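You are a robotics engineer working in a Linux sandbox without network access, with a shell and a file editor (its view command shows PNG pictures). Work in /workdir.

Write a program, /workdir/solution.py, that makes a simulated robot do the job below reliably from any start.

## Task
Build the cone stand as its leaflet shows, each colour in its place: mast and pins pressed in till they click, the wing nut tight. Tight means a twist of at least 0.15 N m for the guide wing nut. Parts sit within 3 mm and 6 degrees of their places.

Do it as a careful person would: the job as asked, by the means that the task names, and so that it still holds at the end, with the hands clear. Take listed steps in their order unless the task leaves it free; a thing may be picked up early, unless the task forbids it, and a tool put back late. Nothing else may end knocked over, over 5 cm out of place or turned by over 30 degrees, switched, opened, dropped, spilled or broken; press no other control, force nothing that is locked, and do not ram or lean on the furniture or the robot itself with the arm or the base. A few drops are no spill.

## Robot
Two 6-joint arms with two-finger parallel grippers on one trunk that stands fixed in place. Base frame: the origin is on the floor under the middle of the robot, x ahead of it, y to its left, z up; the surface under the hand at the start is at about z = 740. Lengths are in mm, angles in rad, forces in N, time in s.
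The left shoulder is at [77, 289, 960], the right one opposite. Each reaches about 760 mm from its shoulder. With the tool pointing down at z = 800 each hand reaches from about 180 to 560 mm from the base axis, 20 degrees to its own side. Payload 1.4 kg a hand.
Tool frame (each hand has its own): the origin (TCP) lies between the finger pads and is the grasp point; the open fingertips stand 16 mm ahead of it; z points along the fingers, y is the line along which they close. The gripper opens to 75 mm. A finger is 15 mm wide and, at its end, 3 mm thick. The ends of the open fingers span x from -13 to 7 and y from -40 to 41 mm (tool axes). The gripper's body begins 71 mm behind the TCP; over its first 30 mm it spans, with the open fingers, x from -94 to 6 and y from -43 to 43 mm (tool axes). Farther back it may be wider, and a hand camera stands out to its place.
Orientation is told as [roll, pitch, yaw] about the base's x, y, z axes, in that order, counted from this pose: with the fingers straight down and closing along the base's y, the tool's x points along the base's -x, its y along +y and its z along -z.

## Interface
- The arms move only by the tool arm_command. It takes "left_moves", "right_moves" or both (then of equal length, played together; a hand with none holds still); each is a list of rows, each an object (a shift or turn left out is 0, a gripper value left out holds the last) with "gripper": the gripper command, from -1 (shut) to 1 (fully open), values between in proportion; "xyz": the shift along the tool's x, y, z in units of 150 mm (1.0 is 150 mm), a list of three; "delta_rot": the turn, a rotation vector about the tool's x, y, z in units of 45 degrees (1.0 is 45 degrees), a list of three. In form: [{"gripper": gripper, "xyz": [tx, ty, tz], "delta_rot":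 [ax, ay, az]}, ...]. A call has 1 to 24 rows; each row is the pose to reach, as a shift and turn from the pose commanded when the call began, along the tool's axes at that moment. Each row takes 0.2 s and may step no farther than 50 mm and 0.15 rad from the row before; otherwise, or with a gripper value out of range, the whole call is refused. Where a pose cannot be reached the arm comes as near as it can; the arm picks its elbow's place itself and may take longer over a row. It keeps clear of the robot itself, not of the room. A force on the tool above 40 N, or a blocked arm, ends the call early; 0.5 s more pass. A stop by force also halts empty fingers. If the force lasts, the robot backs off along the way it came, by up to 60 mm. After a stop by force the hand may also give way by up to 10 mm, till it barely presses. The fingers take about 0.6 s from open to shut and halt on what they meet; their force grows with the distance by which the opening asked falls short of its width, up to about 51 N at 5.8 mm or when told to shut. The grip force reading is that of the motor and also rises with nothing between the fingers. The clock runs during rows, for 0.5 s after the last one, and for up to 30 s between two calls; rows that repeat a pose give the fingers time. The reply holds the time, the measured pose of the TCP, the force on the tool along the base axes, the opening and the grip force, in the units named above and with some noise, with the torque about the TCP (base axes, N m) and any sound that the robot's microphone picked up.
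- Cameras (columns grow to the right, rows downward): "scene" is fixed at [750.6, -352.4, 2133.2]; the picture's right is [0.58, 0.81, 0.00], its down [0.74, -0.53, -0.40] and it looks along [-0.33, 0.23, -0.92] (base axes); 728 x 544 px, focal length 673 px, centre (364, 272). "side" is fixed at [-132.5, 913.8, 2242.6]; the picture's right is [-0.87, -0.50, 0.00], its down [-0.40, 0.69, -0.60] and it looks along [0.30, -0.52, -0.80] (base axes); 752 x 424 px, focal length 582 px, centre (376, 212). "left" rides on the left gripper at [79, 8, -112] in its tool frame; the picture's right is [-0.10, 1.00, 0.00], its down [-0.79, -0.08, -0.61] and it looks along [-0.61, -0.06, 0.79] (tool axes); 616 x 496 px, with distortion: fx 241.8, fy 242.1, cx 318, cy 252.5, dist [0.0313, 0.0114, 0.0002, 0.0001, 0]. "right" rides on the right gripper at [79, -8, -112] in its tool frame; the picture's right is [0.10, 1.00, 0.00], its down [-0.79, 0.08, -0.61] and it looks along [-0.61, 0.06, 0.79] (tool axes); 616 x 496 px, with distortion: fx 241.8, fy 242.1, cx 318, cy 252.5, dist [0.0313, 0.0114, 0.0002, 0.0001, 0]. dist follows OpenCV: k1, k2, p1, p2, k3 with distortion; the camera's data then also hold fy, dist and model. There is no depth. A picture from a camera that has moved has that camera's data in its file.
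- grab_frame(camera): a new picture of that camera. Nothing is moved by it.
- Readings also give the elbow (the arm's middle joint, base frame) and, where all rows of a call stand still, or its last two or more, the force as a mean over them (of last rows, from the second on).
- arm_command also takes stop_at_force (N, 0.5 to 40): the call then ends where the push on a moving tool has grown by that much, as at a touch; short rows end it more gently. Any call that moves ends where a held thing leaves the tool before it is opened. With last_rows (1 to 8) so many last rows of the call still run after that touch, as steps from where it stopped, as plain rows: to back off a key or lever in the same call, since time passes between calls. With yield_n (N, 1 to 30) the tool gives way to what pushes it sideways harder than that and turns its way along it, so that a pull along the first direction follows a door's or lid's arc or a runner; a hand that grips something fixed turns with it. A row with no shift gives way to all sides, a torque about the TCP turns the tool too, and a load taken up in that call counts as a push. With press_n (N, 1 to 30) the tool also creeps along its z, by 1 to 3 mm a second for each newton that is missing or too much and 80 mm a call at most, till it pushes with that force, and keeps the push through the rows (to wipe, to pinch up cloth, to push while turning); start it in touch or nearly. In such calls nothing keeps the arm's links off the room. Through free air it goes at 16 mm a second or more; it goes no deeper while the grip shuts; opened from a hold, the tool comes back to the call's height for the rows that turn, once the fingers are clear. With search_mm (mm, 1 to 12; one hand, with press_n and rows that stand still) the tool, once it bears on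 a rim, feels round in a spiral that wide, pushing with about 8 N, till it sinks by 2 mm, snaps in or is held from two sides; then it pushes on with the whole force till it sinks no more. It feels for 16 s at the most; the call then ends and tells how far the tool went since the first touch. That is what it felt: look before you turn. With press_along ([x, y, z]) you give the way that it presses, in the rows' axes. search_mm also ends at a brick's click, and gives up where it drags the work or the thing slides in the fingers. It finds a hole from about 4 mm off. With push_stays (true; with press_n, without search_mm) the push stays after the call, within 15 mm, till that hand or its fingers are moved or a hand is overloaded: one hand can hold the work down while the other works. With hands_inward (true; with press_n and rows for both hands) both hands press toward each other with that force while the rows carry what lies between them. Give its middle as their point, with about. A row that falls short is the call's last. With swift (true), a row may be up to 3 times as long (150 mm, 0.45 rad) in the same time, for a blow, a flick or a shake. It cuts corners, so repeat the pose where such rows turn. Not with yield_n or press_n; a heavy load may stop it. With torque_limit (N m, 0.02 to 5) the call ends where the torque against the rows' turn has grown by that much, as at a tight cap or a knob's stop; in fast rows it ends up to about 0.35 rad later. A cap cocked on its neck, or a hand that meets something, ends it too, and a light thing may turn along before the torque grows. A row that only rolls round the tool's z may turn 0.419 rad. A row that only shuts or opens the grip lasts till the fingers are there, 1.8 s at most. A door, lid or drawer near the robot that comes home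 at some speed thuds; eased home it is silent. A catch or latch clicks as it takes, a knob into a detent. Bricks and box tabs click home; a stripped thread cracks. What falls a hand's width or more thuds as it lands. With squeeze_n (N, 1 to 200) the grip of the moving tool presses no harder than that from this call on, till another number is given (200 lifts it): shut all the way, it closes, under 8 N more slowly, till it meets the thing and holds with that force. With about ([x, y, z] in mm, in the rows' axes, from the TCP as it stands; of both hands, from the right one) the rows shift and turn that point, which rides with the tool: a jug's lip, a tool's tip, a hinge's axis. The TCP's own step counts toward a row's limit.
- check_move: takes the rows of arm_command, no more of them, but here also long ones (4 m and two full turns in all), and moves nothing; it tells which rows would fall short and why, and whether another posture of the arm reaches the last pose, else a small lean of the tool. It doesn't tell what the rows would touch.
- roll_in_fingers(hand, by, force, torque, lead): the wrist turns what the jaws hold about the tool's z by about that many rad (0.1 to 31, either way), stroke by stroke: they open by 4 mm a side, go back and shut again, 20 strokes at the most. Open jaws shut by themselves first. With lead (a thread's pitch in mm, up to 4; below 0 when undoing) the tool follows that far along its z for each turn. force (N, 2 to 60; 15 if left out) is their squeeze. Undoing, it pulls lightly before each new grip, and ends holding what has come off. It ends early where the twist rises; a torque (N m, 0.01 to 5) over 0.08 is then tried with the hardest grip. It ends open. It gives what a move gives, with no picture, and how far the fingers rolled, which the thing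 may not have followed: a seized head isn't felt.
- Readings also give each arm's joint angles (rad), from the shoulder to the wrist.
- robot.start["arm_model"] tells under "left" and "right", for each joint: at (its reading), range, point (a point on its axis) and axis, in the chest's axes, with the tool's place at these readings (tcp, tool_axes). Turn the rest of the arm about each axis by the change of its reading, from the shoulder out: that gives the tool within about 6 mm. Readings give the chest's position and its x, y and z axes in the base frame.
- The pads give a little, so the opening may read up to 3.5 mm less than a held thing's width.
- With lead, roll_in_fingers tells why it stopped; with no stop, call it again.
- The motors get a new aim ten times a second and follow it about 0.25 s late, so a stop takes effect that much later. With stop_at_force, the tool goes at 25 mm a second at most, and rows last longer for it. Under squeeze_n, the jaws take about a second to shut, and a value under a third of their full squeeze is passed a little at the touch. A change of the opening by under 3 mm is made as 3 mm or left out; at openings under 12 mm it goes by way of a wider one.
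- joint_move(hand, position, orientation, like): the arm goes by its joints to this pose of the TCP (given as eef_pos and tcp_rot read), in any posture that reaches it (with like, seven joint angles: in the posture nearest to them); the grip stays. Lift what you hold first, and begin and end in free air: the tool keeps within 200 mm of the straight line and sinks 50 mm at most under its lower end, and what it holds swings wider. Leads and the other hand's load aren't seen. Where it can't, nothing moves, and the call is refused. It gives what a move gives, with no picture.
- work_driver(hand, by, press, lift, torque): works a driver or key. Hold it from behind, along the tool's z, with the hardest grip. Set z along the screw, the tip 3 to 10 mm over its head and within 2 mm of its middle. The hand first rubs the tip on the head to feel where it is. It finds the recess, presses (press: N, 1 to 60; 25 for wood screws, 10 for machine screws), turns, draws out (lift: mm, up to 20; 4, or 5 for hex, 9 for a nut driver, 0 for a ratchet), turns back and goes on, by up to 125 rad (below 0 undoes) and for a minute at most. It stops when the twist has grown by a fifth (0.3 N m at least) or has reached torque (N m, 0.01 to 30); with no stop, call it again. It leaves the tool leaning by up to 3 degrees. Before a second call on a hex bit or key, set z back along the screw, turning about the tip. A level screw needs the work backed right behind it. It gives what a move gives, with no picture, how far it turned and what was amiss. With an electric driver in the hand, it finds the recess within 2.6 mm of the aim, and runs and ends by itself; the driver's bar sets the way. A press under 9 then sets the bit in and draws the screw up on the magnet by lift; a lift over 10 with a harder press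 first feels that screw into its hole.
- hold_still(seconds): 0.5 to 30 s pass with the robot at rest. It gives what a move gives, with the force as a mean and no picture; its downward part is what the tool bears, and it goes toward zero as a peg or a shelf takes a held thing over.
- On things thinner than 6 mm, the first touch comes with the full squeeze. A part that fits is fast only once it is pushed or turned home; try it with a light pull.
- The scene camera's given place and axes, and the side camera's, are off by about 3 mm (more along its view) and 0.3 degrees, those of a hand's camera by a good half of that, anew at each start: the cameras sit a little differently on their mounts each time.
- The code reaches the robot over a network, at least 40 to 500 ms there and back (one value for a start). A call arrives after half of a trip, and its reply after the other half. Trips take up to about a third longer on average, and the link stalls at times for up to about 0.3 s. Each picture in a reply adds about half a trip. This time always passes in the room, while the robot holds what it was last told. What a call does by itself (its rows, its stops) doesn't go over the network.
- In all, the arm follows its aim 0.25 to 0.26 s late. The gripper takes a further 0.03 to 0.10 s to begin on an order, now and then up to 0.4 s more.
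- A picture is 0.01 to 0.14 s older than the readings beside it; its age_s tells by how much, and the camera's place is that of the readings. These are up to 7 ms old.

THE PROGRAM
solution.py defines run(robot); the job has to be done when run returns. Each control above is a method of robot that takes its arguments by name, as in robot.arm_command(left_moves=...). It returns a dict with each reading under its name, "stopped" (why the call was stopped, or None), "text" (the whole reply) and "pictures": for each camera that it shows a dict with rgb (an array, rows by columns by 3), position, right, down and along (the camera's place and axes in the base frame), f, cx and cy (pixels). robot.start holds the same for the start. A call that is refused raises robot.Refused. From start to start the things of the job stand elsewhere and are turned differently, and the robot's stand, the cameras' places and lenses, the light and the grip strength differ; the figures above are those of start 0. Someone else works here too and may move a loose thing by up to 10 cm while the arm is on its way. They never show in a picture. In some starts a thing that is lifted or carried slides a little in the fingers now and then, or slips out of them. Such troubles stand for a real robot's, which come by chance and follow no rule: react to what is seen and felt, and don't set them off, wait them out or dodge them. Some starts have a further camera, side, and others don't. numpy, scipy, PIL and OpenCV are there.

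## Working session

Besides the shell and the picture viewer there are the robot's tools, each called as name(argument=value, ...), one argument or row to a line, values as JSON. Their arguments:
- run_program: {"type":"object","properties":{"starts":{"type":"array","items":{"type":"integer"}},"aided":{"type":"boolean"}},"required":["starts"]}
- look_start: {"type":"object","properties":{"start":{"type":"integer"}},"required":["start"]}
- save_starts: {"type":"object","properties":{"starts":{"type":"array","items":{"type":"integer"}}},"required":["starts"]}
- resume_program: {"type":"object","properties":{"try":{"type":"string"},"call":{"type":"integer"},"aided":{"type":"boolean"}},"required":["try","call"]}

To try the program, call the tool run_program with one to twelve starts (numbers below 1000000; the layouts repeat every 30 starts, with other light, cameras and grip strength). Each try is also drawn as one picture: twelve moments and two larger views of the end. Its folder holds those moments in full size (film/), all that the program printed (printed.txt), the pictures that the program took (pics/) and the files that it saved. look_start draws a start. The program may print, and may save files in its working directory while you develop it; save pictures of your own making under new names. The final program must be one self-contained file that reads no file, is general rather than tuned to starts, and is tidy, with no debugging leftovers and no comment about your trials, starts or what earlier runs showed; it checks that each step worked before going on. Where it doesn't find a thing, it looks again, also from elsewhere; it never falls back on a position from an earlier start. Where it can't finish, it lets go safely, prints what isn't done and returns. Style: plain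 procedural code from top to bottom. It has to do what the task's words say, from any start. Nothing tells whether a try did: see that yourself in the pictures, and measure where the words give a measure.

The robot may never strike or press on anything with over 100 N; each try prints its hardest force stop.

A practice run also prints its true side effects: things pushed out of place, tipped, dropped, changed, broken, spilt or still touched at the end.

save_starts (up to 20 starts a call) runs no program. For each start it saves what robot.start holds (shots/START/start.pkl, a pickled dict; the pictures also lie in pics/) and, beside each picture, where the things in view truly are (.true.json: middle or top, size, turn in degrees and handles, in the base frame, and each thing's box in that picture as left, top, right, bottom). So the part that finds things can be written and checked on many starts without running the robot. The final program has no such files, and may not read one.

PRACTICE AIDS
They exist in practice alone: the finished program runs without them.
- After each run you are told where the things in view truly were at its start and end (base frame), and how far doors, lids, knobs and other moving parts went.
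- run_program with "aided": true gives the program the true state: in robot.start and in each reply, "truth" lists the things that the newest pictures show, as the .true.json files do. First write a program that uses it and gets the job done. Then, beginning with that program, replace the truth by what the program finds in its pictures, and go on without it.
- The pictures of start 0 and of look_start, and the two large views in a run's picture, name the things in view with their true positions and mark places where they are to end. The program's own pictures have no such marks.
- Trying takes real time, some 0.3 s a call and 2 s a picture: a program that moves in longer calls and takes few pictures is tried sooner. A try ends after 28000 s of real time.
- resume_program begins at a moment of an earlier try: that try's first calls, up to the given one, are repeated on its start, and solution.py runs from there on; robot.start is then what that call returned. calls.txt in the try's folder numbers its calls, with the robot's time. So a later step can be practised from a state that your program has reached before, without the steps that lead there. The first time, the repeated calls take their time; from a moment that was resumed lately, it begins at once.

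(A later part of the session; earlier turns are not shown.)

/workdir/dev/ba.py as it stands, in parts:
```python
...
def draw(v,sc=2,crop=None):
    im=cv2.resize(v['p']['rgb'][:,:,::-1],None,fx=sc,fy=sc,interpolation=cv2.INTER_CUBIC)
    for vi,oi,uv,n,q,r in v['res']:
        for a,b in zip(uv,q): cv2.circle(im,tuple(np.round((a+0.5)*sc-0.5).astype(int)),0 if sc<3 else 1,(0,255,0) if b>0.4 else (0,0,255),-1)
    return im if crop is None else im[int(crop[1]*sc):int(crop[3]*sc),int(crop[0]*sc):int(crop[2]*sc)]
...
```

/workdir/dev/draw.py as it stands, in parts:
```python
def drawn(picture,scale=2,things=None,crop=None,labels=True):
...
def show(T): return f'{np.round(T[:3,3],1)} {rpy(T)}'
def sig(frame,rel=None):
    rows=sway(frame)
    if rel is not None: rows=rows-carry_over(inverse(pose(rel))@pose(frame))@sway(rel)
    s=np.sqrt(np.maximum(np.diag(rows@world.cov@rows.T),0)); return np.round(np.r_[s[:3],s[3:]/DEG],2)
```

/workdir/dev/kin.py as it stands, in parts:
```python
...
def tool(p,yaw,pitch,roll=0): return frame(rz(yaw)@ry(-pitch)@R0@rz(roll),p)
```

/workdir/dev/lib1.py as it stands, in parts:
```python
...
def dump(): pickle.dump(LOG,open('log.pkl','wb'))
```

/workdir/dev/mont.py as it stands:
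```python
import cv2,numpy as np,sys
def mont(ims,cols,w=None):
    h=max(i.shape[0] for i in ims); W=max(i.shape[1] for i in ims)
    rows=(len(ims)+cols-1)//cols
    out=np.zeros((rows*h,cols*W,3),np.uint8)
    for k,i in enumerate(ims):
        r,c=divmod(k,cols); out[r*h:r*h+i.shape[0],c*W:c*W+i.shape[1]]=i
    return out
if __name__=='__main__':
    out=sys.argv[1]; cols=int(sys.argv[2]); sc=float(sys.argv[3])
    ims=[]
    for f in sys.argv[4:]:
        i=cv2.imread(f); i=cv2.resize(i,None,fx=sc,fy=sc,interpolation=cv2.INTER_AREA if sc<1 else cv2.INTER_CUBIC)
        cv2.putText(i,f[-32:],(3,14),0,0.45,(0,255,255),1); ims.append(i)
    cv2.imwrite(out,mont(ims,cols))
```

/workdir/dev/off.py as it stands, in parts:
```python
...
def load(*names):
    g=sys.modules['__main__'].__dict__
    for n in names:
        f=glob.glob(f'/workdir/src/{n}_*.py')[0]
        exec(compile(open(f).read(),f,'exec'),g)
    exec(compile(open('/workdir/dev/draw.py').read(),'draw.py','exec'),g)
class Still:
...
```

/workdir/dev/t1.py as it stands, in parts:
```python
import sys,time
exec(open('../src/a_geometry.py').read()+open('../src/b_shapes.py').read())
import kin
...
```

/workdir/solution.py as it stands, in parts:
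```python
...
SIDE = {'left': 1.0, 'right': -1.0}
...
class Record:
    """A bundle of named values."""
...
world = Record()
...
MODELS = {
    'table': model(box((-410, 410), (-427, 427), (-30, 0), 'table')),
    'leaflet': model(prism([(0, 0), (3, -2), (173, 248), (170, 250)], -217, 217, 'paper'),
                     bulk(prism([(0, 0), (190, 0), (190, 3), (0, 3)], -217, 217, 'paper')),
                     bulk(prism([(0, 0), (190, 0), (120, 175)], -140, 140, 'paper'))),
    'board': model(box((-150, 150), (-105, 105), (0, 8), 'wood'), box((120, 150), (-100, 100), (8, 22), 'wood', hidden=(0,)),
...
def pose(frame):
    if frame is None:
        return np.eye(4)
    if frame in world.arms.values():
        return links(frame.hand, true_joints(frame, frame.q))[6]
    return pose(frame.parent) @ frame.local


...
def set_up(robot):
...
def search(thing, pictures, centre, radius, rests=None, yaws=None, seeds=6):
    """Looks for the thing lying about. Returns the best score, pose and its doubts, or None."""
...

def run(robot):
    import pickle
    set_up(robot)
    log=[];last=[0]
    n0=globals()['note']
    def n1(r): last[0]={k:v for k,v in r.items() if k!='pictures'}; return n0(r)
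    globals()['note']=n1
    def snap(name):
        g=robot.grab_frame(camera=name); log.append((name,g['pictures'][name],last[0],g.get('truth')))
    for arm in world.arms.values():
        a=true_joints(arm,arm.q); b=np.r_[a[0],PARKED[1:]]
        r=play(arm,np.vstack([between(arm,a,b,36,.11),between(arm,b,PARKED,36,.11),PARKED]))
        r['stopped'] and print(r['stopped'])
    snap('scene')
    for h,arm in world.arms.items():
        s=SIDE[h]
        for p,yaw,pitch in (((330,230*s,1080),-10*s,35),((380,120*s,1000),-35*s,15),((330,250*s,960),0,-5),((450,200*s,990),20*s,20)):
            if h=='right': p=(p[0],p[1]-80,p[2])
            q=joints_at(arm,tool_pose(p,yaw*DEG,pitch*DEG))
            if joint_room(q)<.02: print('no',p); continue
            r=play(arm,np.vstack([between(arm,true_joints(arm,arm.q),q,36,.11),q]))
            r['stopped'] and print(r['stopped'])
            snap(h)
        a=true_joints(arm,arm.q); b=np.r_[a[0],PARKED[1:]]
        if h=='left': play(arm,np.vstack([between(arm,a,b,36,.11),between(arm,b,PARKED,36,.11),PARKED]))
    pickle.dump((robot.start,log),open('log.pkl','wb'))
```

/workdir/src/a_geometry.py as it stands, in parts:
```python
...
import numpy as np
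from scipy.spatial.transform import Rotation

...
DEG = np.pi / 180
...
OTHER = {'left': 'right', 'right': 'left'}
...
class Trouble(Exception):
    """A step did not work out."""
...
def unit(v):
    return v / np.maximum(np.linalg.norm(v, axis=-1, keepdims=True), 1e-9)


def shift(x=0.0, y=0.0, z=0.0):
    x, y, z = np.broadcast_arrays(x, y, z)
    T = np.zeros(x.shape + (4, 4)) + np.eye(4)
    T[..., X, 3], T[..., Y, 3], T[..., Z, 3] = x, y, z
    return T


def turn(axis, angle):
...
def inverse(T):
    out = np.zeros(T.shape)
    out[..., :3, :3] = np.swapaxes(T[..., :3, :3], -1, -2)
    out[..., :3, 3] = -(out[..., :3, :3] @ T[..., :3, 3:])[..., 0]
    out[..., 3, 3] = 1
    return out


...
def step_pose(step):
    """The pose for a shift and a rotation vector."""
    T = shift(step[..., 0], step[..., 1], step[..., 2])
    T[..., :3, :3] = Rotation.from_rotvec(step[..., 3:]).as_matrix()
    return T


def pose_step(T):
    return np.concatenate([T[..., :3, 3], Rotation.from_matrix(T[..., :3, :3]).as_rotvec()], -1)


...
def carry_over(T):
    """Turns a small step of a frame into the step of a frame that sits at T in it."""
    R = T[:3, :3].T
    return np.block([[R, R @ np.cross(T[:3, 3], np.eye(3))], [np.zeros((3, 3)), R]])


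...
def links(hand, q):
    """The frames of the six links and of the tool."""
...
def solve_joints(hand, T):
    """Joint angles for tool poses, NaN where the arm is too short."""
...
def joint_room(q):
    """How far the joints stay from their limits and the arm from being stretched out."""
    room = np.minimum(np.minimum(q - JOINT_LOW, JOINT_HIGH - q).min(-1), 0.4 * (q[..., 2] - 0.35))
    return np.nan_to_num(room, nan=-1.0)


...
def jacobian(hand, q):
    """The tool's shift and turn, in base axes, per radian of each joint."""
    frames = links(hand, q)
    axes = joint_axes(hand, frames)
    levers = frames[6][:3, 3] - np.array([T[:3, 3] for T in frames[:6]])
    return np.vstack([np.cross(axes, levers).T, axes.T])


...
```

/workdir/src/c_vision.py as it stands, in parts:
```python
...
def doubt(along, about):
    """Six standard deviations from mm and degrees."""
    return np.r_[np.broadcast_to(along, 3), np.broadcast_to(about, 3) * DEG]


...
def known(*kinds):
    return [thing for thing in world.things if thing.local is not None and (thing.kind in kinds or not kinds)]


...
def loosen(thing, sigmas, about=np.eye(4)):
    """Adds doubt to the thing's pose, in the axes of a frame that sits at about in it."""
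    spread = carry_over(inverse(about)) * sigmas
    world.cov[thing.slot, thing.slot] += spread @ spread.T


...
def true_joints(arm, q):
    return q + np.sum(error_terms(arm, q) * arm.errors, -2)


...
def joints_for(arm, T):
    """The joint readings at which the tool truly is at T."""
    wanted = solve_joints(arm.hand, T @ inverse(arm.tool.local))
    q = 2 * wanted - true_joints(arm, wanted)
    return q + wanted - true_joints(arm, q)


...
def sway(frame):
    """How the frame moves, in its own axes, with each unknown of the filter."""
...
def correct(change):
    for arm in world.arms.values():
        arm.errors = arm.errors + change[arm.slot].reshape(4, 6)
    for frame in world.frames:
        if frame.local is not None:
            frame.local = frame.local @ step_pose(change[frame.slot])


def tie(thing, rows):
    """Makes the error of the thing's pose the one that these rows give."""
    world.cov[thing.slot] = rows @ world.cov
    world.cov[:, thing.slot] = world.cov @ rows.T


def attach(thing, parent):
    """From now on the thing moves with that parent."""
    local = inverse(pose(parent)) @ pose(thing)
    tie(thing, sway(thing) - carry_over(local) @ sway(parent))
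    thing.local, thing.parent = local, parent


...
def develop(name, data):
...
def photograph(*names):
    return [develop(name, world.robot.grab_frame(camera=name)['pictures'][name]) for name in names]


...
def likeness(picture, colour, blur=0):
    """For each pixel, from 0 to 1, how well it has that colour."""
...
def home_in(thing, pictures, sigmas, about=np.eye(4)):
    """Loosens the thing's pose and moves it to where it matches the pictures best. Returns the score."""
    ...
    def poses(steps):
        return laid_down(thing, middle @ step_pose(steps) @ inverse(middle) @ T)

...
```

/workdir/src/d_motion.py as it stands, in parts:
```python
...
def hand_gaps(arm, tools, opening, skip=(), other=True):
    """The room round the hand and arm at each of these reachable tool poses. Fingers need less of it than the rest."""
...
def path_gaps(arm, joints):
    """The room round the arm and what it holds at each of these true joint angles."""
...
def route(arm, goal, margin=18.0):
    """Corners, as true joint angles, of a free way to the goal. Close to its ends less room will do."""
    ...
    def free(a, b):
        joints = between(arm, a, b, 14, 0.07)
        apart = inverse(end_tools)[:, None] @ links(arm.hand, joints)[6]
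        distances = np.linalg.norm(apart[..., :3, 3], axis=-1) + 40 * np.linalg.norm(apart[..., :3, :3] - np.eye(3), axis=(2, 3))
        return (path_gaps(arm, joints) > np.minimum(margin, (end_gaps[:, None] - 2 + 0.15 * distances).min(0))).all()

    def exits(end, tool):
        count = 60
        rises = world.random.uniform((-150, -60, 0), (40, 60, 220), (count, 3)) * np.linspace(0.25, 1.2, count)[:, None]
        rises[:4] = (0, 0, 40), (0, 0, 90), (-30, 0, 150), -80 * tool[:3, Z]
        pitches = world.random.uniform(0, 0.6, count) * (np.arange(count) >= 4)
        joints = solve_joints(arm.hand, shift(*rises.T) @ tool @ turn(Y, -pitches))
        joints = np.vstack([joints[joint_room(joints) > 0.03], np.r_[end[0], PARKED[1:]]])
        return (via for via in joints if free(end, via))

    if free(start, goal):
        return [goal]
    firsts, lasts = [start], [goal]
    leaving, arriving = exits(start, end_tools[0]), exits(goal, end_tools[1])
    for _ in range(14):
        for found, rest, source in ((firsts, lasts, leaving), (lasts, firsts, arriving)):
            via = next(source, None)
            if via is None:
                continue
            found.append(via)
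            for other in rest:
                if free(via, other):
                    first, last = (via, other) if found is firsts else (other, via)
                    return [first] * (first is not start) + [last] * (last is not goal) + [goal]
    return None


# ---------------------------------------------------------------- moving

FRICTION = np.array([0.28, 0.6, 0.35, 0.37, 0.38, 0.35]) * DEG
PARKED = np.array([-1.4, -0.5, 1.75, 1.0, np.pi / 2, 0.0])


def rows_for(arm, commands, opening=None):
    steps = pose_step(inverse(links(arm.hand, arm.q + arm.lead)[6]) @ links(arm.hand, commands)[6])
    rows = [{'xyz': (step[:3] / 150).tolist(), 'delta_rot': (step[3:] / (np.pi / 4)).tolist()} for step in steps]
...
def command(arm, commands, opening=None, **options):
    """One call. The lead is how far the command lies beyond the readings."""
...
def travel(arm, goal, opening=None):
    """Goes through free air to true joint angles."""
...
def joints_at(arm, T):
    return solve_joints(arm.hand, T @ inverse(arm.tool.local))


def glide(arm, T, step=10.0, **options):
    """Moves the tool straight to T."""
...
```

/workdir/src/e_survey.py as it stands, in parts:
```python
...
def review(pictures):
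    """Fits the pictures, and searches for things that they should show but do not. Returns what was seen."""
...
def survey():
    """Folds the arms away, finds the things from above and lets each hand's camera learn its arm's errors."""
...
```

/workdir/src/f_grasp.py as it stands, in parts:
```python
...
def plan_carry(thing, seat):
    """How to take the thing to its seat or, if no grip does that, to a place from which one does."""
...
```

```bash
cd /workdir; cat > dev/w.py <<'E'


# ================================================================ development wrapper
import pickle, io, zlib, base64, time, traceback, os
np.set_printoptions(precision=2, suppress=True, linewidth=200)
class _P(pickle.Pickler):
    def persistent_id(s, o):
        if o is Record: return 'Record'
        if o is world.robot: return 'robot'
        if isinstance(o, Record):
            for k, m in MODELS.items():
                if o is m: return 'M' + k
    def reducer_override(s, o):
        return (Record, (), o.__dict__) if isinstance(o, Record) else NotImplemented
class _U(pickle.Unpickler):
    def persistent_load(s, i): return Record if i == 'Record' else s.robot if i == 'robot' else MODELS[i[1:]]
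def dump_world():
    b = io.BytesIO(); _P(b).dump(world.__dict__); return zlib.compress(b.getvalue(), 1)
def load_world(data, robot):
    u = _U(io.BytesIO(zlib.decompress(data))); u.robot = robot; world.__dict__.clear(); world.__dict__.update(u.load())
DEV = Record(n=0, lines=[], tape=[], shots=True, truth=None, t0=time.process_time(), last=None)
def log(*a): DEV.lines.append(f'[{DEV.n}] ' + ' '.join(str(x) for x in a))
def checkpoint(name=''):
    open(f'ck_{DEV.n:04d}.bin', 'wb').write(dump_world()); log('CHECKPOINT', name, 'cpu %.0f' % (time.process_time() - DEV.t0)); flush()
def flush():
    open('log.txt', 'w').write('\n'.join(DEV.lines) + '\n')
class Spy:
    def __init__(s, r): s.r, s.start, s.Refused = r, r.start, r.Refused
    def __getattr__(s, name):
        def call(**k):
            DEV.n += 1
            try: rep = getattr(s.r, name)(**k)
            except s.Refused as e:
                log('REFUSED', name, e); DEV.tape.append((name, k, str(e))); raise
            DEV.truth = rep.get('truth', DEV.truth)
            DEV.tape.append((name, k, {a: ({c: {**p, 'rgb': cv2.imencode('.png', p['rgb'], [cv2.IMWRITE_PNG_COMPRESSION, 1])[1]} for c, p in v.items()} if a == 'pictures' else v) for a, v in rep.items()}))
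            if name != 'grab_frame' and 'left_eef_pos' in rep:
                DEV.last = rep
                for h in SIDE:
                    if h + '_moves' in k or k.get('hand') == h:
                        extra = [l for l in rep['text'].split('\n') if not l.startswith(('left', 'right', 'chest', 't:'))]
                        log('   ', h[0], len(k.get(h + '_moves', ())), {a: (np.round(v, 2).tolist() if a != 'hand' else v) for a, v in k.items() if not a.endswith('_moves')} or '', 't', rep['t'], rep[h + '_eef_pos'], 'F', rep[h + '_ft_force'], 'M', rep[h + '_moment'], 'w', rep[h + '_width'], rep[h + '_finger_force'], *extra)
            return rep
        return call
_fit = fit
def fit(pictures, things=None):
    v = _fit(pictures, things)
    if DEV.shots:
        for p in pictures:
            cv2.imwrite(f'o{DEV.n:04d}_{p.name}.jpg', drawn(p, 1.5), [cv2.IMWRITE_JPEG_QUALITY, 85])
    log('  fit', '+'.join(p.name for p in pictures), ' '.join(f'{t.kind[:4]}:{q:.2f}/{a:.0f}' for t, (q, a) in v.items() if t.kind != 'finger' and (q < 0.55 or things is not None or t is getattr(world, 'work', None))))
    return v
def dev_main(robot, body, saved=None):
    spy = Spy(robot)
    try:
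        if saved:
            DEV.n = saved[0]; load_world(base64.b64decode(saved[1]), spy)
        body(spy)
    except Exception:
        tb = traceback.format_exc(); print(tb[-700:]); log(tb)
    try: checkpoint('end')
    except Exception: flush()
    pickle.dump((robot.start, saved, DEV.tape), open('tape.pkl', 'wb'))
def list_things():
    for t in world.things: log(t.kind, None if t.local is None else show(pose(t)), sig(t, world.base) if t.local is not None else '')
E
cat > dev/mk.py <<'E'
"""mk.py experiment.py [checkpoint.bin] -> solution.py"""
import sys,glob,base64,re
src=''.join(open(f).read() for f in sorted(glob.glob('/workdir/src/[a-z]_*.py')))
src=src.replace('\ndef run(robot)','\ndef real_run(robot)')
out=src+'\n\n'+open('/workdir/dev/draw.py').read()+open('/workdir/dev/w.py').read()+'\n'+open(sys.argv[1]).read()
saved=None
if len(sys.argv)>2: saved=(int(re.search(r'ck_(\d+)',sys.argv[2]).group(1)),base64.b64encode(open(sys.argv[2],'rb').read()).decode())
out+=f'\nSAVED={saved!r}\ndef run(robot): dev_main(robot, body, SAVED)\n'
open('/workdir/solution.py','w').write(out); compile(out,'s','exec')
E
cat > dev/x0.py <<'E'
def body(robot):
    set_up(robot); survey(); list_things()
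E
python3 dev/mk.py dev/x0.py
```

```text
(no output)
```

run_program(
  starts=[0],
)

```text
start 0: the program ran to its end; ended at 68 s after 16 calls; force stops 0; side effects: none; picture: runs/013_start0/film.png
truly, at the start (base frame, mm): stand base middle [431.0, -78.0, 762.0], turned -87.0 degrees; cone dish middle [235.0, 117.0, 748.0], turned 106.0 degrees; felt pad middle [313.0, -329.0, 760.0], turned 175.0 degrees; cone holder middle [568.0, -363.0, 765.0], turned -36.0 degrees; topstitch cone middle [370.0, 242.0, 798.0], turned -61.0 degrees; cone dish middle [352.0, 139.0, 748.0], turned -178.0 degrees; felt pad middle [307.0, -401.0, 760.0], turned 175.0 degrees; cone holder middle [205.0, -298.0, 773.0], turned -157.0 degrees; topstitch cone middle [570.0, 265.0, 798.0], turned -121.0 degrees; cone dish middle [471.0, 130.0, 748.0], turned 180.0 degrees; felt pad middle [300.0, -472.0, 760.0], turned 175.0 degrees; cone holder middle [201.0, -472.0, 773.0], turned 108.0 degrees; topstitch cone middle [231.0, 228.0, 798.0], turned 128.0 degrees; mast collar middle [264.0, -235.0, 747.0], turned -93.0 degrees; thread guide middle [289.0, -95.0, 758.0], turned -90.0 degrees; brass washer middle [227.0, -393.0, 758.0], turned 175.0 degrees
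truly, at the end (base frame, mm): stand base middle [431.0, -78.0, 762.0], turned -87.0 degrees; cone dish middle [235.0, 117.0, 748.0], turned 106.0 degrees; felt pad middle [313.0, -329.0, 760.0], turned 175.0 degrees; cone holder middle [568.0, -363.0, 765.0], turned -36.0 degrees; topstitch cone middle [370.0, 242.0, 798.0], turned -61.0 degrees; cone dish middle [352.0, 139.0, 748.0], turned -178.0 degrees; felt pad middle [307.0, -401.0, 760.0], turned 175.0 degrees; cone holder middle [205.0, -298.0, 773.0], turned -157.0 degrees; topstitch cone middle [570.0, 265.0, 798.0], turned -121.0 degrees; cone dish middle [471.0, 130.0, 748.0], turned 180.0 degrees; felt pad middle [300.0, -472.0, 760.0], turned 175.0 degrees; cone holder middle [201.0, -472.0, 773.0], turned 108.0 degrees; topstitch cone middle [231.0, 228.0, 798.0], turned 128.0 degrees; mast collar middle [264.0, -235.0, 747.0], turned -93.0 degrees; thread guide middle [289.0, -95.0, 758.0], turned -90.0 degrees; brass washer middle [227.0, -393.0, 758.0], turned 175.0 degrees
Traceback (most recent call last):
  File "solution.py", line 1593, in dev_main
    body(spy)
    ~~~~^^^^^
  File "solution.py", line 1603, in body
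    set_up(robot); survey(); list_things()
                   ~~~~~~^^
  File "solution.py", line 1391, in survey
    park(arm)
    ~~~~^^^^^
  File "solution.py", line 1264, in park
    travel(arm, PARKED)
    ~~~~~~^^^^^^^^^^^^^
  File "solution.py", line 1240, in travel
    raise Trouble(f'no free way for the {arm.hand} arm')
<run_path>.Trouble: no free way for the left arm
```

```bash
cd /workdir; cut -c1-220 runs/013_start0/log.txt | head -40; ls runs/013_start0
```

```text
[1]     l 14  t 3.5 [324.1, 264.5, 1152.4] F [-1.3, -2.4, -6.2] M [-0.02, -0.08, 0.05] w 74.9 0.1
[2]     l 14  t 7.0 [108.3, 563.6, 1140.3] F [0.9, -1.5, -0.4] M [-0.09, 0.03, 0.0] w 74.9 0.1
[3]     r 13  t 10.3 [325.6, -325.7, 1149.7] F [0.8, 1.1, 2.0] M [0.02, 0.05, 0.03] w 74.9 0.0
[4]     r 12  t 13.4 [104.5, -565.4, 1147.9] F [1.0, 1.0, -3.0] M [-0.04, 0.04, 0.0] w 74.9 0.2
[5]   fit scene base:0.89/251
[5]   fit scene 
[5]   fit scene 
[5]   fit scene boar:0.77/317
[5]   fit scene rack:0.80/236
[5]   fit scene mast:0.75/162
[5]   fit scene guid:0.84/240
[5]   fit scene hold:0.85/34
[5]   fit scene hold:0.85/51
[5]   fit scene hold:0.80/53
[5]   fit scene dish:0.90/76
[5]   fit scene dish:0.90/79
[5]   fit scene dish:0.89/74
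[5]   fit scene gold:0.81/107
[5]   fit scene blue:0.80/113
[5]   fit scene whit:0.81/106
[5]   fit scene coll:0.86/35
[6]     l 16  t 33.3 [303.4, 473.3, 1128.5] F [-1.0, 0.7, 1.2] M [-0.03, -0.05, -0.07] w 74.9 0.1
[7]     l 16  t 37.2 [364.3, 164.9, 1044.4] F [-3.9, 3.6, -4.1] M [0.02, -0.06, 0.07] w 74.9 0.0
[8]     l 15  t 41.0 [342.4, 36.3, 996.6] F [-2.9, 2.9, -3.0] M [-0.08, 0.03, 0.07] w 74.9 0.0
[9]   fit left hold:0.46/9
[10]     l 7  t 47.2 [339.3, 184.5, 887.4] F [3.0, -1.5, 0.4] M [0.05, 0.01, 0.04] w 74.9 0.0
[11]   fit left hold:0.36/44 gold:0.49/196 coll:0.07/4 wash:0.29/4
[12]     l 16  t 55.3 [383.7, 204.2, 1016.6] F [-1.1, 0.5, -3.6] M [-0.06, 0.11, -0.04] w 74.9 0.1
[13]     l 15  t 59.1 [447.2, 199.5, 907.3] F [0.9, -2.1, 1.4] M [0.04, 0.05, 0.04] w 74.9 0.0
[14]   fit left gold:0.40/34
[15]     l 17  t 67.7 [338.8, -94.8, 856.3] F [-3.4, 7.4, -1.8] M [-0.01, 0.06, -0.06] w 74.9 0.0
[16]   fit left rack:0.47/311 dish:0.43/7 blue:0.52/38
[16] Traceback (most recent call last):
  File "solution.py", line 1593, in dev_main
    body(spy)
    ~~~~^^^^^
  File "solution.py", line 1603, in body
    set_up(robot); survey(); list_things()
                   ~~~~~~^^
  File "solution.py", line 1391, in survey
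calls.txt
ck_0016.bin
film
film.png
log.txt
o0005_scene.jpg
o0009_left.jpg
o0011_left.jpg
o0014_left.jpg
o0016_left.jpg
pics
printed.txt
solution.py
tape.pkl
```

View /workdir/runs/013_start0/film.png

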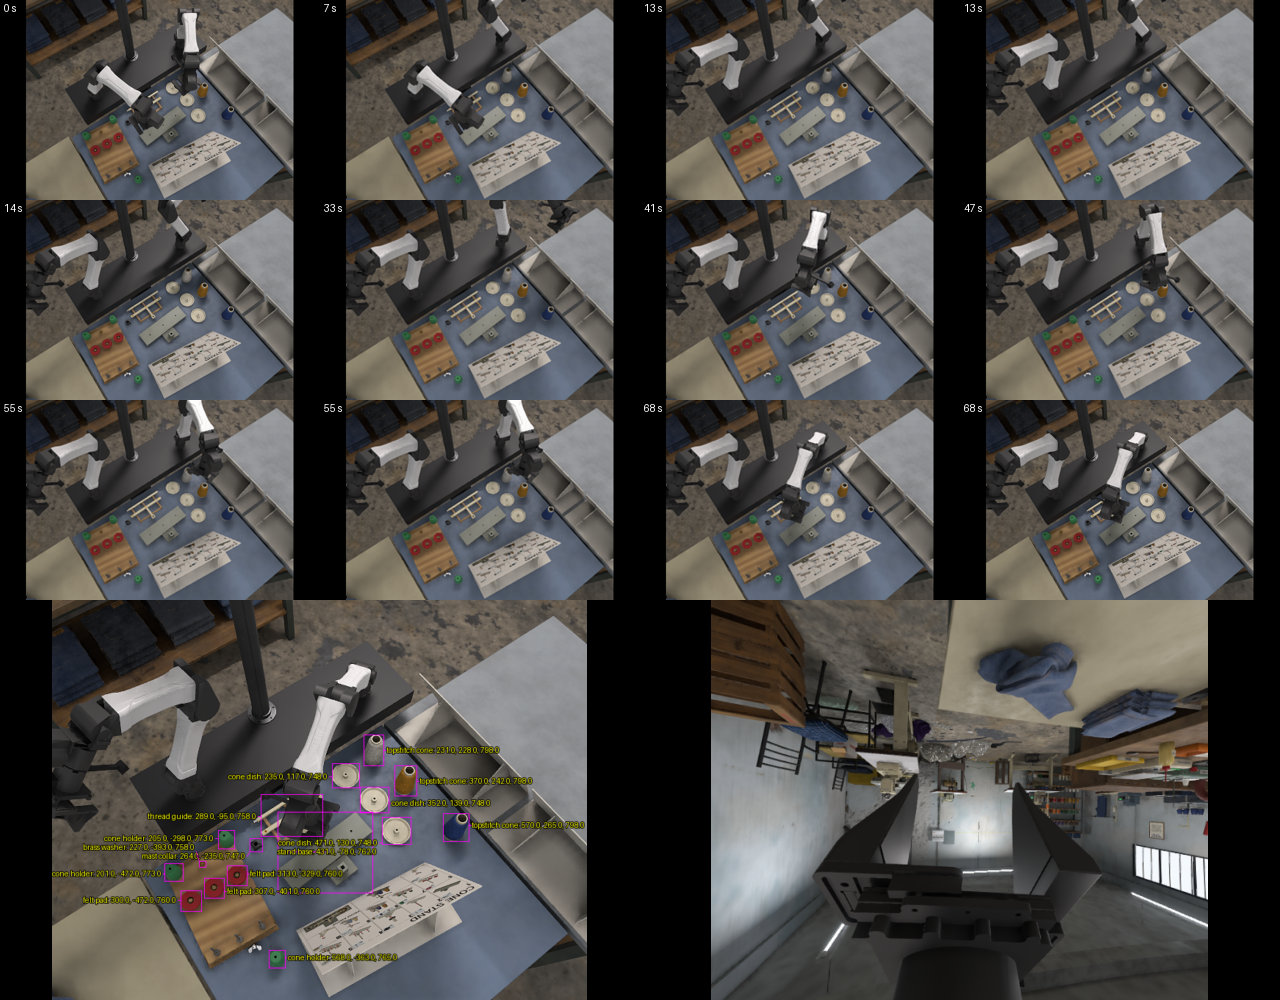

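```bash
cd /workdir; cat > dev/rp.py <<'E'
"""offline: load sources + wrapper; ck(path) restores a checkpoint; Tape replays a run"""
import sys,glob,os,pickle
g=sys.modules['__main__'].__dict__
for f in sorted(glob.glob('/workdir/src/[a-z]_*.py'))+['/workdir/dev/draw.py','/workdir/dev/w.py']:
    exec(compile(open(f).read(),f,'exec'),g)
exec('''
class Refused(Exception): pass
class Done(BaseException): pass
def untape(rep):
    if isinstance(rep,str): raise Refused(rep)
    return {**rep,'pictures':{c:{**p,'rgb':cv2.imdecode(p['rgb'],1)} for c,p in rep.get('pictures',{}).items()}}
class Tape:
    Refused=Refused
    def __init__(s,run,at=None):
        s.start,s.saved,s.tape=pickle.load(open(run+'/tape.pkl','rb')); s.first=s.saved[0] if s.saved else 0; s.i=0 if at is None else at-s.first
    def reply(s,n): return untape(s.tape[n-1-s.first][2])
    def picture(s,n):
        (name,data),=s.reply(n)['pictures'].items(); return develop(name,data)
    def __getattr__(s,name):
        def call(**k):
            if s.i>=len(s.tape) or s.tape[s.i][0]!=name: print('tape ends/diverges at',s.i+s.first+1,name); raise Done
            s.i+=1; return untape(s.tape[s.i-1][2])
        return call
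def ck(path):
    run=os.path.dirname(path); n=int(path[-8:-4]); t=Tape(run,n); DEV.n=n; load_world(open(path,'rb').read(),Spy(t)); os.makedirs('/tmp/rp',exist_ok=True); os.chdir('/tmp/rp'); return t
def out(): print('\\n'.join(l[:230] for l in DEV.lines)); DEV.lines.clear()
''',g)
E
cat > /tmp/t.py <<'E'
import sys; sys.path.insert(0,'/workdir/dev'); import rp
ck('/workdir/runs/013_start0/ck_0016.bin')
list_things(); out()
arm=world.arms['left']
q=true_joints(arm,arm.q); print(q, path_gaps(arm,np.array([q,PARKED])))
for t in known(): print(t.kind, hand_gaps(arm,pose(arm.tool)[None],75,[o for o in known() if o is not t],False), end='; ')
E
OMP_NUM_THREADS=1 python3 /tmp/t.py; cd runs/013_start0; python3 ../../dev/mont.py /tmp/m.png 2 0.8 o0009_left.jpg o0011_left.jpg o0014_left.jpg o0016_left.jpg
```

```text
[16] trunk [0. 0. 0.] [0. 0. 0.] [2.19 1.78 0.81 0.11 0.11 0.23]
[16] base [410.  -79.7 740. ] [-0.  -0.1  2.4] [0. 0. 0. 0. 0. 0.]
[16] table [164.7 327.5 740. ] [ 0.   0.  -0.2] [2.2  2.16 0.92 0.19 0.19 1.01]
[16] neighbours [164.7 327.5 740. ] [ 0.   0.  -0.2] [2.2  2.16 0.92 0.19 0.19 1.01]
[16] leaflet [569.3 -75.4 742. ] [ 0.   0.  -8.3] [2.02 2.04 0.35 0.19 0.19 1.01]
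[16] board [ 345.  -404.3  740. ] [-0.  -0.  -5.6] [0.74 0.49 0.67 0.17 0.15 0.18]
[16] rack [270. -95. 740.] [ 0.   0.  -0.3] [0.28 0.43 0.33 0.18 0.17 0.18]
[16] mast [215.2  35.4 756.9] [90.   0.  -0.4] [0.44 0.46 0.87 0.18 0.25 0.18]
[16] guide [334.5 -95.3 752. ] [-0.3  0.6 -0.3] [0.28 0.35 0.4  0.38 0.4  0.19]
[16] holder [ 575.6 -363.8  740. ] [-0.  -0.  -8.3] [0.87 0.78 0.65 0.19 0.18 4.47]
[16] holder [ 214.6 -298.6  748.1] [-1.  -0.9  1.6] [1.14 1.23 1.02 1.82 1.78 4.47]
[16] holder [ 210.5 -471.5  748.8] [ 1.4 -0.4  0.2] [1.19 1.17 1.06 1.47 1.25 4.46]
[16] dish [362.4 137.5 740. ] [0.  0.  4.6] [0.48 0.34 0.45 0.18 0.18 3.29]
[16] dish [480.7 128.8 740. ] [-0.   0.  -3.2] [0.48 0.37 0.46 0.18 0.18 3.3 ]
[16] dish [245.6 116.4 740. ] [-0.  -0.   4.6] [0.5  0.49 0.51 0.18 0.18 3.3 ]
[16] gold [380.8 241.6 739.9] [-0.1  0.1 -5.8] [0.68 0.45 0.64 0.18 0.17 2.24]
[16] blue [581.3 264.  740. ] [ 0.  -0.1  4.1] [0.82 0.61 0.76 0.18 0.18 2.36]
[16] white [242.8 226.7 740.1] [-0.  -0.  -1.9] [0.72 0.59 0.68 0.18 0.18 2.12]
[16] collar [ 273.3 -235.   740. ] [ 0.  -0.  -2.8] [0.7  0.66 0.45 0.19 0.19 2.23]
[16] nut None 
[16] pin [ 479.4 -417.5  762.1] [-0.1  0.1 -5.6] [1.   1.23 0.83 0.7  0.57 0.72]
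[16] pin [ 472.8 -485.2  762.2] [-0.   0.  -5.6] [1.11 1.24 0.95 0.7  0.57 0.72]
[16] pin [ 485.9 -349.7  761.8] [-0.1  0.1 -5.6] [0.75 0.92 0.72 0.68 0.55 0.72]
[16] pad [ 308.2 -473.6  757. ] [ 0.   0.1 -5.6] [0.98 1.07 0.93 0.68 0.63 0.72]
[16] pad [ 315.3 -401.7  756.9] [-0.1  0.  -5.6] [0.84 0.98 0.8  0.67 0.63 0.72]
[16] pad [ 322.3 -329.8  756.9] [-0.   0.  -5.6] [0.71 0.89 0.7  0.67 0.63 0.72]
[16] washer [ 235.5 -393.8  757. ] [-0.  -0.  -5.6] [1.14 1.14 0.89 0.72 0.71 0.72]
[0.96 0.99 0.85 1.28 1.84 1.48] [40. 40.]
trunk [40.]; base [40.]; table [40.]; neighbours [40.]; leaflet [40.]; board [40.]; rack [40.]; mast [40.]; guide [40.]; holder [40.]; holder [40.]; holder [40.]; dish [40.]; dish [40.]; dish [40.]; gold [40.]; blue [40.]; white [40.]; collar [40.]; pin [40.]; pin [40.]; pin [40.]; pad [40.]; pad [40.]; pad [40.]; washer [40.]; 
```

View /tmp/m.png

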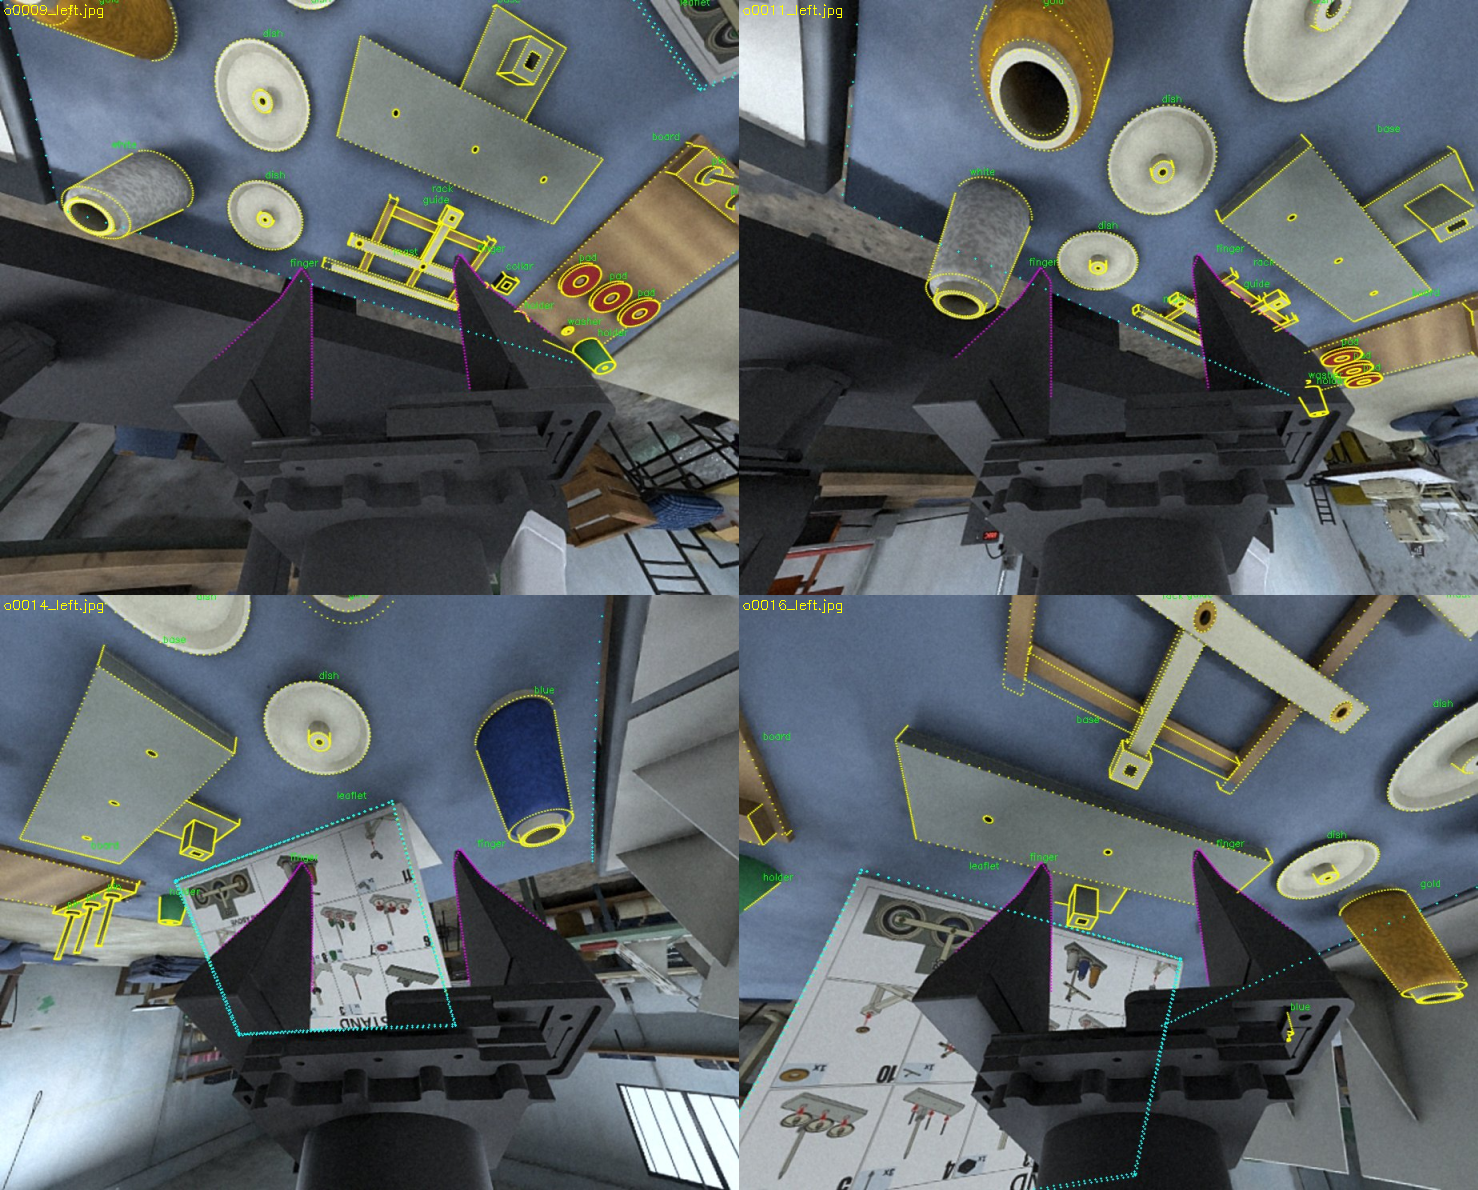

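```bash
cd /workdir; cat > /tmp/t.py <<'E'
import sys; sys.path.insert(0,'/workdir/dev'); import rp
t=Tape('/workdir/runs/013_start0')
def reading(r,h):
    T=shift(*r[h+'_eef_pos']); T[:3,:3]=Rotation.from_euler('xyz',r[h+'_tcp_rot']).as_matrix()@turn(Y,np.pi)[:3,:3]; return T
cmd={h:reading(t.start,h) for h in SIDE}
for name,k,r in t.tape:
    for h in SIDE:
        if h+'_moves' in k:
            row=k[h+'_moves'][-1]; cmd[h]=cmd[h]@step_pose(np.r_[np.array(row['xyz'])*150,np.array(row['delta_rot'])*np.pi/4])
            q=solve_joints(h,reading(r,h)); J=jacobian(h,q); J[:3]/=1000
            print(h[0],(solve_joints(h,cmd[h])-q)/DEG, -J.T@np.r_[r[h+'_ft_force'],r[h+'_moment']])
E
OMP_NUM_THREADS=1 python3 /tmp/t.py
```

```text
l [-0.28 -0.52  0.93 -0.75 -0.6  -0.42] [-0.63 -1.26 -2.28 -1.12  0.39 -0.15]
l [-0.93  0.23 -0.49 -0.45 -0.85 -0.59] [-0.31  0.04 -0.31 -0.4   0.18 -0.04]
r [-0.51 -0.39  0.25 -0.42  0.24  0.07] [-0.34  0.31  0.73  0.4   0.23 -0.04]
r [ 0.23 -0.1  -0.25  0.33  0.67  0.49] [-0.31 -0.56 -1.13 -0.61  0.16 -0.01]
l [-0.08  0.59  0.05  0.49  0.01 -0.72] [ 0.27  0.44  0.38  0.06 -0.12  0.08]
l [ 0.7   0.25 -0.3   0.6  -0.36 -0.17] [ 0.64 -0.8  -2.04 -1.36 -0.23 -0.26]
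l [-0.02  1.14 -1.57  0.72  0.44 -0.19] [ 0.12 -0.9  -1.61 -0.99  0.25 -0.25]
l [ 0.04 -0.07  0.09 -0.42 -0.6  -0.  ] [-0.03  0.33  1.16  0.79 -0.    0.09]
l [-0.32 -0.72 -0.51 -0.65  0.4   0.37] [ 0.02 -1.16 -1.34 -0.49  0.1  -0.05]
l [-0.6   0.93  0.42 -0.86 -0.61 -0.47] [-0.68  0.55  0.81  0.36  0.27 -0.09]
l [ 0.27  1.54 -2.51  1.37  0.55  0.72] [ 0.66 -1.69 -2.45 -1.98 -0.18  0.42]
```

```bash
cd /workdir; python3 - <<'E'
import re
p='src/d_motion.py'; s=open(p).read()
a=s.index('    def exits(end, tool):'); b=s.index('# ---------------------------------------------------------------- moving')
s=s[:a]+'''    def exits(end, tool):
        count = 50
        rises = world.random.uniform((-150, -60, 0), (40, 60, 220), (count, 3)) * np.linspace(0.25, 1.2, count)[:, None]
        rises[:4] = (0, 0, 40), (0, 0, 90), (-30, 0, 150), -80 * tool[:3, Z]
        pitches = world.random.uniform(0, 0.6, count) * (np.arange(count) >= 4)
        joints = np.vstack([np.r_[end[0], PARKED[1:]], solve_joints(arm.hand, shift(*rises.T) @ tool @ turn(Y, -pitches))])
        joints = joints[joint_room(joints) > 0.03]
        return joints[path_gaps(arm, joints) > margin / 2][:20]

    if free(start, goal):
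        return [goal]
    nodes = np.vstack([ends, exits(start, end_tools[0]), exits(goal, end_tools[1])])
    lengths = np.linalg.norm(nodes[:, None] - nodes, axis=2) + 0.3
    lengths[0, 1] = lengths[1, 0] = np.inf
    cleared, failures = np.zeros(lengths.shape, bool), np.zeros(len(nodes))
    for _ in range(120):
        distances, previous = dijkstra(lengths + ~cleared * (failures[:, None] + failures), indices=1, return_predecessors=True)
        if np.isinf(distances[0]):
            break
        way = [0]
        while way[-1] != 1:
            way.append(previous[way[-1]])
        for i, j in zip(way, way[1:]):
            if not (cleared[i, j] or free(nodes[i], nodes[j])):
                lengths[i, j] = lengths[j, i] = np.inf
                failures[[i, j]] += 0.3
                break
            cleared[i, j] = cleared[j, i] = True
        else:
            return list(nodes[way[1:]])
    return None


'''+s[b:]
open(p,'w').write(s)
p='src/a_geometry.py'; s=open(p).read()
s=s.replace('from scipy.spatial.transform','from scipy.sparse.csgraph import dijkstra\nfrom scipy.spatial.transform')
open(p,'w').write(s)
E
cat > /tmp/t.py <<'E'
import sys; sys.path.insert(0,'/workdir/dev'); import rp
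t=ck('/workdir/runs/013_start0/ck_0016.bin')
arm=world.arms['left']
t0=time.time(); print(np.array(route(arm,PARKED)),time.time()-t0)
arm.q=PARKED.copy()
p=t.picture(5); nut=[x for x in world.things if x.kind=='nut'][0]
for g in search(nut,[p],pose(world.base)[:3,3]+(60,-20,0),(330,480)): print(round(g[0],2),show(g[1]))
im=np.hstack([p.rgb[430:520,230:330,::-1]]+[np.dstack([likeness(p,c)[430:520,230:330]*255]*3) for c in ('steel','chrome')]+[np.dstack([p.taken[430:520,230:330]*255]*3)])
cv2.imwrite('/tmp/m.png',cv2.resize(im,None,fx=3,fy=3))
E
OMP_NUM_THREADS=1 python3 /tmp/t.py
```

```text
[[ 0.94  1.03  0.78  1.3   1.93  1.45]
 [ 1.04  0.88  0.84  1.43  1.98  1.56]
 [ 1.17  0.61  1.15  1.46  2.1   1.7 ]
 [ 0.96 -0.5   1.75  1.    1.57  0.  ]
 [-1.4  -0.5   1.75  1.    1.57  0.  ]] 0.7259459495544434
0.16 [370.4  48.6 774.3] [-158.9   -1.8   53. ]
0.15 [370.5  48.6 774.6] [-160.8   -1.4   51.3]
0.14 [381.5  57.7 778.3] [-179.     0.7   38.3]
0.1 [372.4  51.7 780.3] [-175.6   -7.9  122. ]
0.09 [372.4  63.9 767.1] [89.6  5.  39.9]
0.08 [376.4  66.6 766.9] [89.1  5.9 33.3][ WARN:0@2.082] global loadsave.cpp:1063 imwrite_ Unsupported depth image for selected encoder is fallbacked to CV_8U.
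```

View /tmp/m.png

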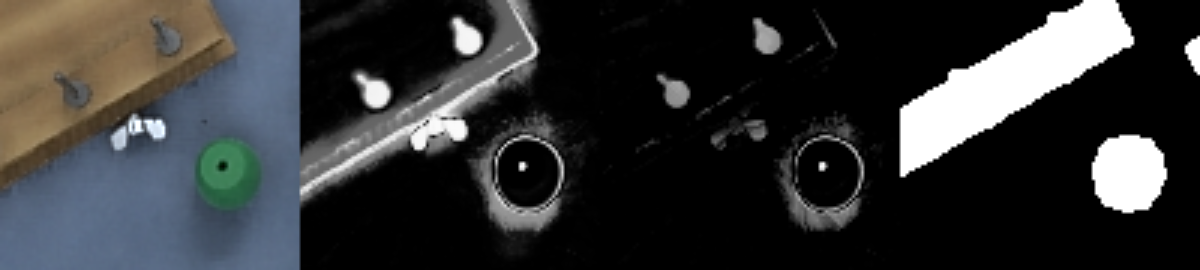

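```bash
cd /workdir; python3 - <<'E'
p='src/c_vision.py'; s=open(p).read()
s=s.replace('''def attach(thing, parent):
    """From now on the thing moves with that parent."""
    local = inverse(pose(parent)) @ pose(thing)
    tie(thing, sway(thing) - carry_over(local) @ sway(parent))
    thing.local, thing.parent = local, parent
''','''def attach(thing, parent, alike=np.eye(4)):
    """From now on the thing moves with that parent. Its own axes may be turned by a turn that leaves it alike."""
    local = inverse(pose(parent)) @ pose(thing) @ alike
    tie(thing, carry_over(alike) @ sway(thing) - carry_over(local) @ sway(parent))
    thing.local, thing.parent = local, parent


def assume(thing, other, local, sigmas, about=np.eye(4)):
    """Takes in that the thing sits at local in the other frame, as far as these doubts go in the axes at about."""
    now = inverse(pose(other)) @ pose(thing)
    rows = carry_over(about) @ (sway(thing) - carry_over(now) @ sway(other))
    gain = world.cov @ rows.T @ np.linalg.inv(rows @ world.cov @ rows.T + np.diag(np.square(sigmas)))
    correct(gain @ pose_step(inverse(now @ about) @ local @ about))
    world.cov -= gain @ rows @ world.cov
    world.cov = (world.cov + world.cov.T) / 2
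''')
open(p,'w').write(s)
E
cat > src/g_job.py <<'E'


# ---------------------------------------------------------------- picking up

RESTING = np.r_[-0.35, PARKED[1:]]


def make_way(arm):
    """Takes the other arm out of this one's way."""
    other = world.arms[OTHER[arm.hand]]
    if other.q[0] > RESTING[0] + 0.1 or abs(other.q - RESTING)[1:].max() > 0.2:
        travel(other, RESTING)


def set_grip(arm, opening, rows=1, **options):
    return command(arm, np.tile(arm.q + arm.lead, (rows, 1)), opening, **options)


def grasp_pose(thing, hold):
    return pose(thing) @ hold.pick @ HANDLING[thing.kind].poses[hold.grip]


def check_load(arm, slack=1.0):
    """Looks where the thing sits in the fingers. Returns the picture."""
    thing = arm.load
    if arm.opening < 0.5 * arm.width - 0.5:
        raise Trouble(f'the {thing.kind} is not in the fingers')
    picture, = photograph(arm.hand)
    log('home', home_in(thing, [picture], slack * doubt((1, 0.3, 1), (0.7, 2, 1)), inverse(arm.nominal)))
    review([picture])
    log('in hand', show(thing.local @ inverse(arm.nominal)), sig(thing, arm.tool))
    return picture


def pick_up(thing, hold):
    arm, how = hold.arm, HANDLING[thing.kind]
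    world.work = thing
    make_way(arm)
    arm.opening = opening = how.openings[hold.grip]
    travel(arm, joints_at(arm, grasp_pose(thing, hold) @ shift(z=-REACH_IN)), opening)
    for back in (18, 0, 0):
        before = grasp_pose(thing, hold)
        if thing not in review(photograph(arm.hand)):
            raise Trouble(f'the {thing.kind} is not where it was')
        log('moved', show(inverse(before) @ grasp_pose(thing, hold)), 'off', show(inverse(grasp_pose(thing, hold)) @ pose(arm.tool)), sig(thing, arm.tool))
        if np.linalg.norm((inverse(grasp_pose(thing, hold)) @ pose(arm.tool))[:3, 3]) > 1.2:
            glide(arm, grasp_pose(thing, hold) @ shift(z=-back))
    log('off', show(inverse(grasp_pose(thing, hold)) @ pose(arm.tool)))
    set_grip(arm, 0, squeeze_n=how.squeeze)
    arm.load, arm.width, arm.nominal = thing, how.widths[hold.grip], inverse(how.poses[hold.grip])
    attach(thing, arm.tool, hold.pick)
    glide(arm, shift(z=how.lift) @ pose(arm.tool), 5)
    loosen(thing, doubt((0.4, 3, 0.4), (5, 1, 3)), inverse(arm.nominal))
    assume(thing, arm.tool, arm.nominal, doubt((50, 0.3, 50), (0.7, 90, 1)), inverse(arm.nominal))
    check_load(arm)


# ---------------------------------------------------------------- putting in place

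def press(arm, force, rows=3, **options):
    """Pushes straight down."""
    here = pose(arm.tool)
    way = np.diff(links(arm.hand, joints_for(arm, np.array([here, shift(z=-10) @ here])))[6][:, :3, 3], axis=0)[0]
    down = unit(way @ links(arm.hand, arm.q + arm.lead)[6][:3, :3])
    return set_grip(arm, None, rows, press_n=force, press_along=down.tolist(), **options)
E
cat > dev/x1.py <<'E'
def body(robot):
    set_up(robot); survey(); list_things(); checkpoint('survey')
    mast,=known('mast'); seat=lambda z: pose(world.base)@shift(75,0,10+z)
    hold,T=plan_carry(mast,seat(0)); log(hold.arm.hand,hold.grip,show(grasp_pose(mast,hold)))
    pick_up(mast,hold); arm=hold.arm; checkpoint('picked')
    tool=lambda z: seat(z)@hold.place@inverse(mast.local)
    travel(arm,joints_at(arm,tool(60)))
    for z in (48,39,38):
        check_load(arm,0.5); log('rel',show(inverse(seat(0)@hold.place)@pose(mast)),sig(mast,world.base))
        glide(arm,tool(z),4)
    check_load(arm,0.2); log('rel',show(inverse(seat(0)@hold.place)@pose(mast)),sig(mast,world.base))
    world.hold=hold
    checkpoint('hover')
E
python3 dev/mk.py dev/x1.py
```

```text
(no output)
```

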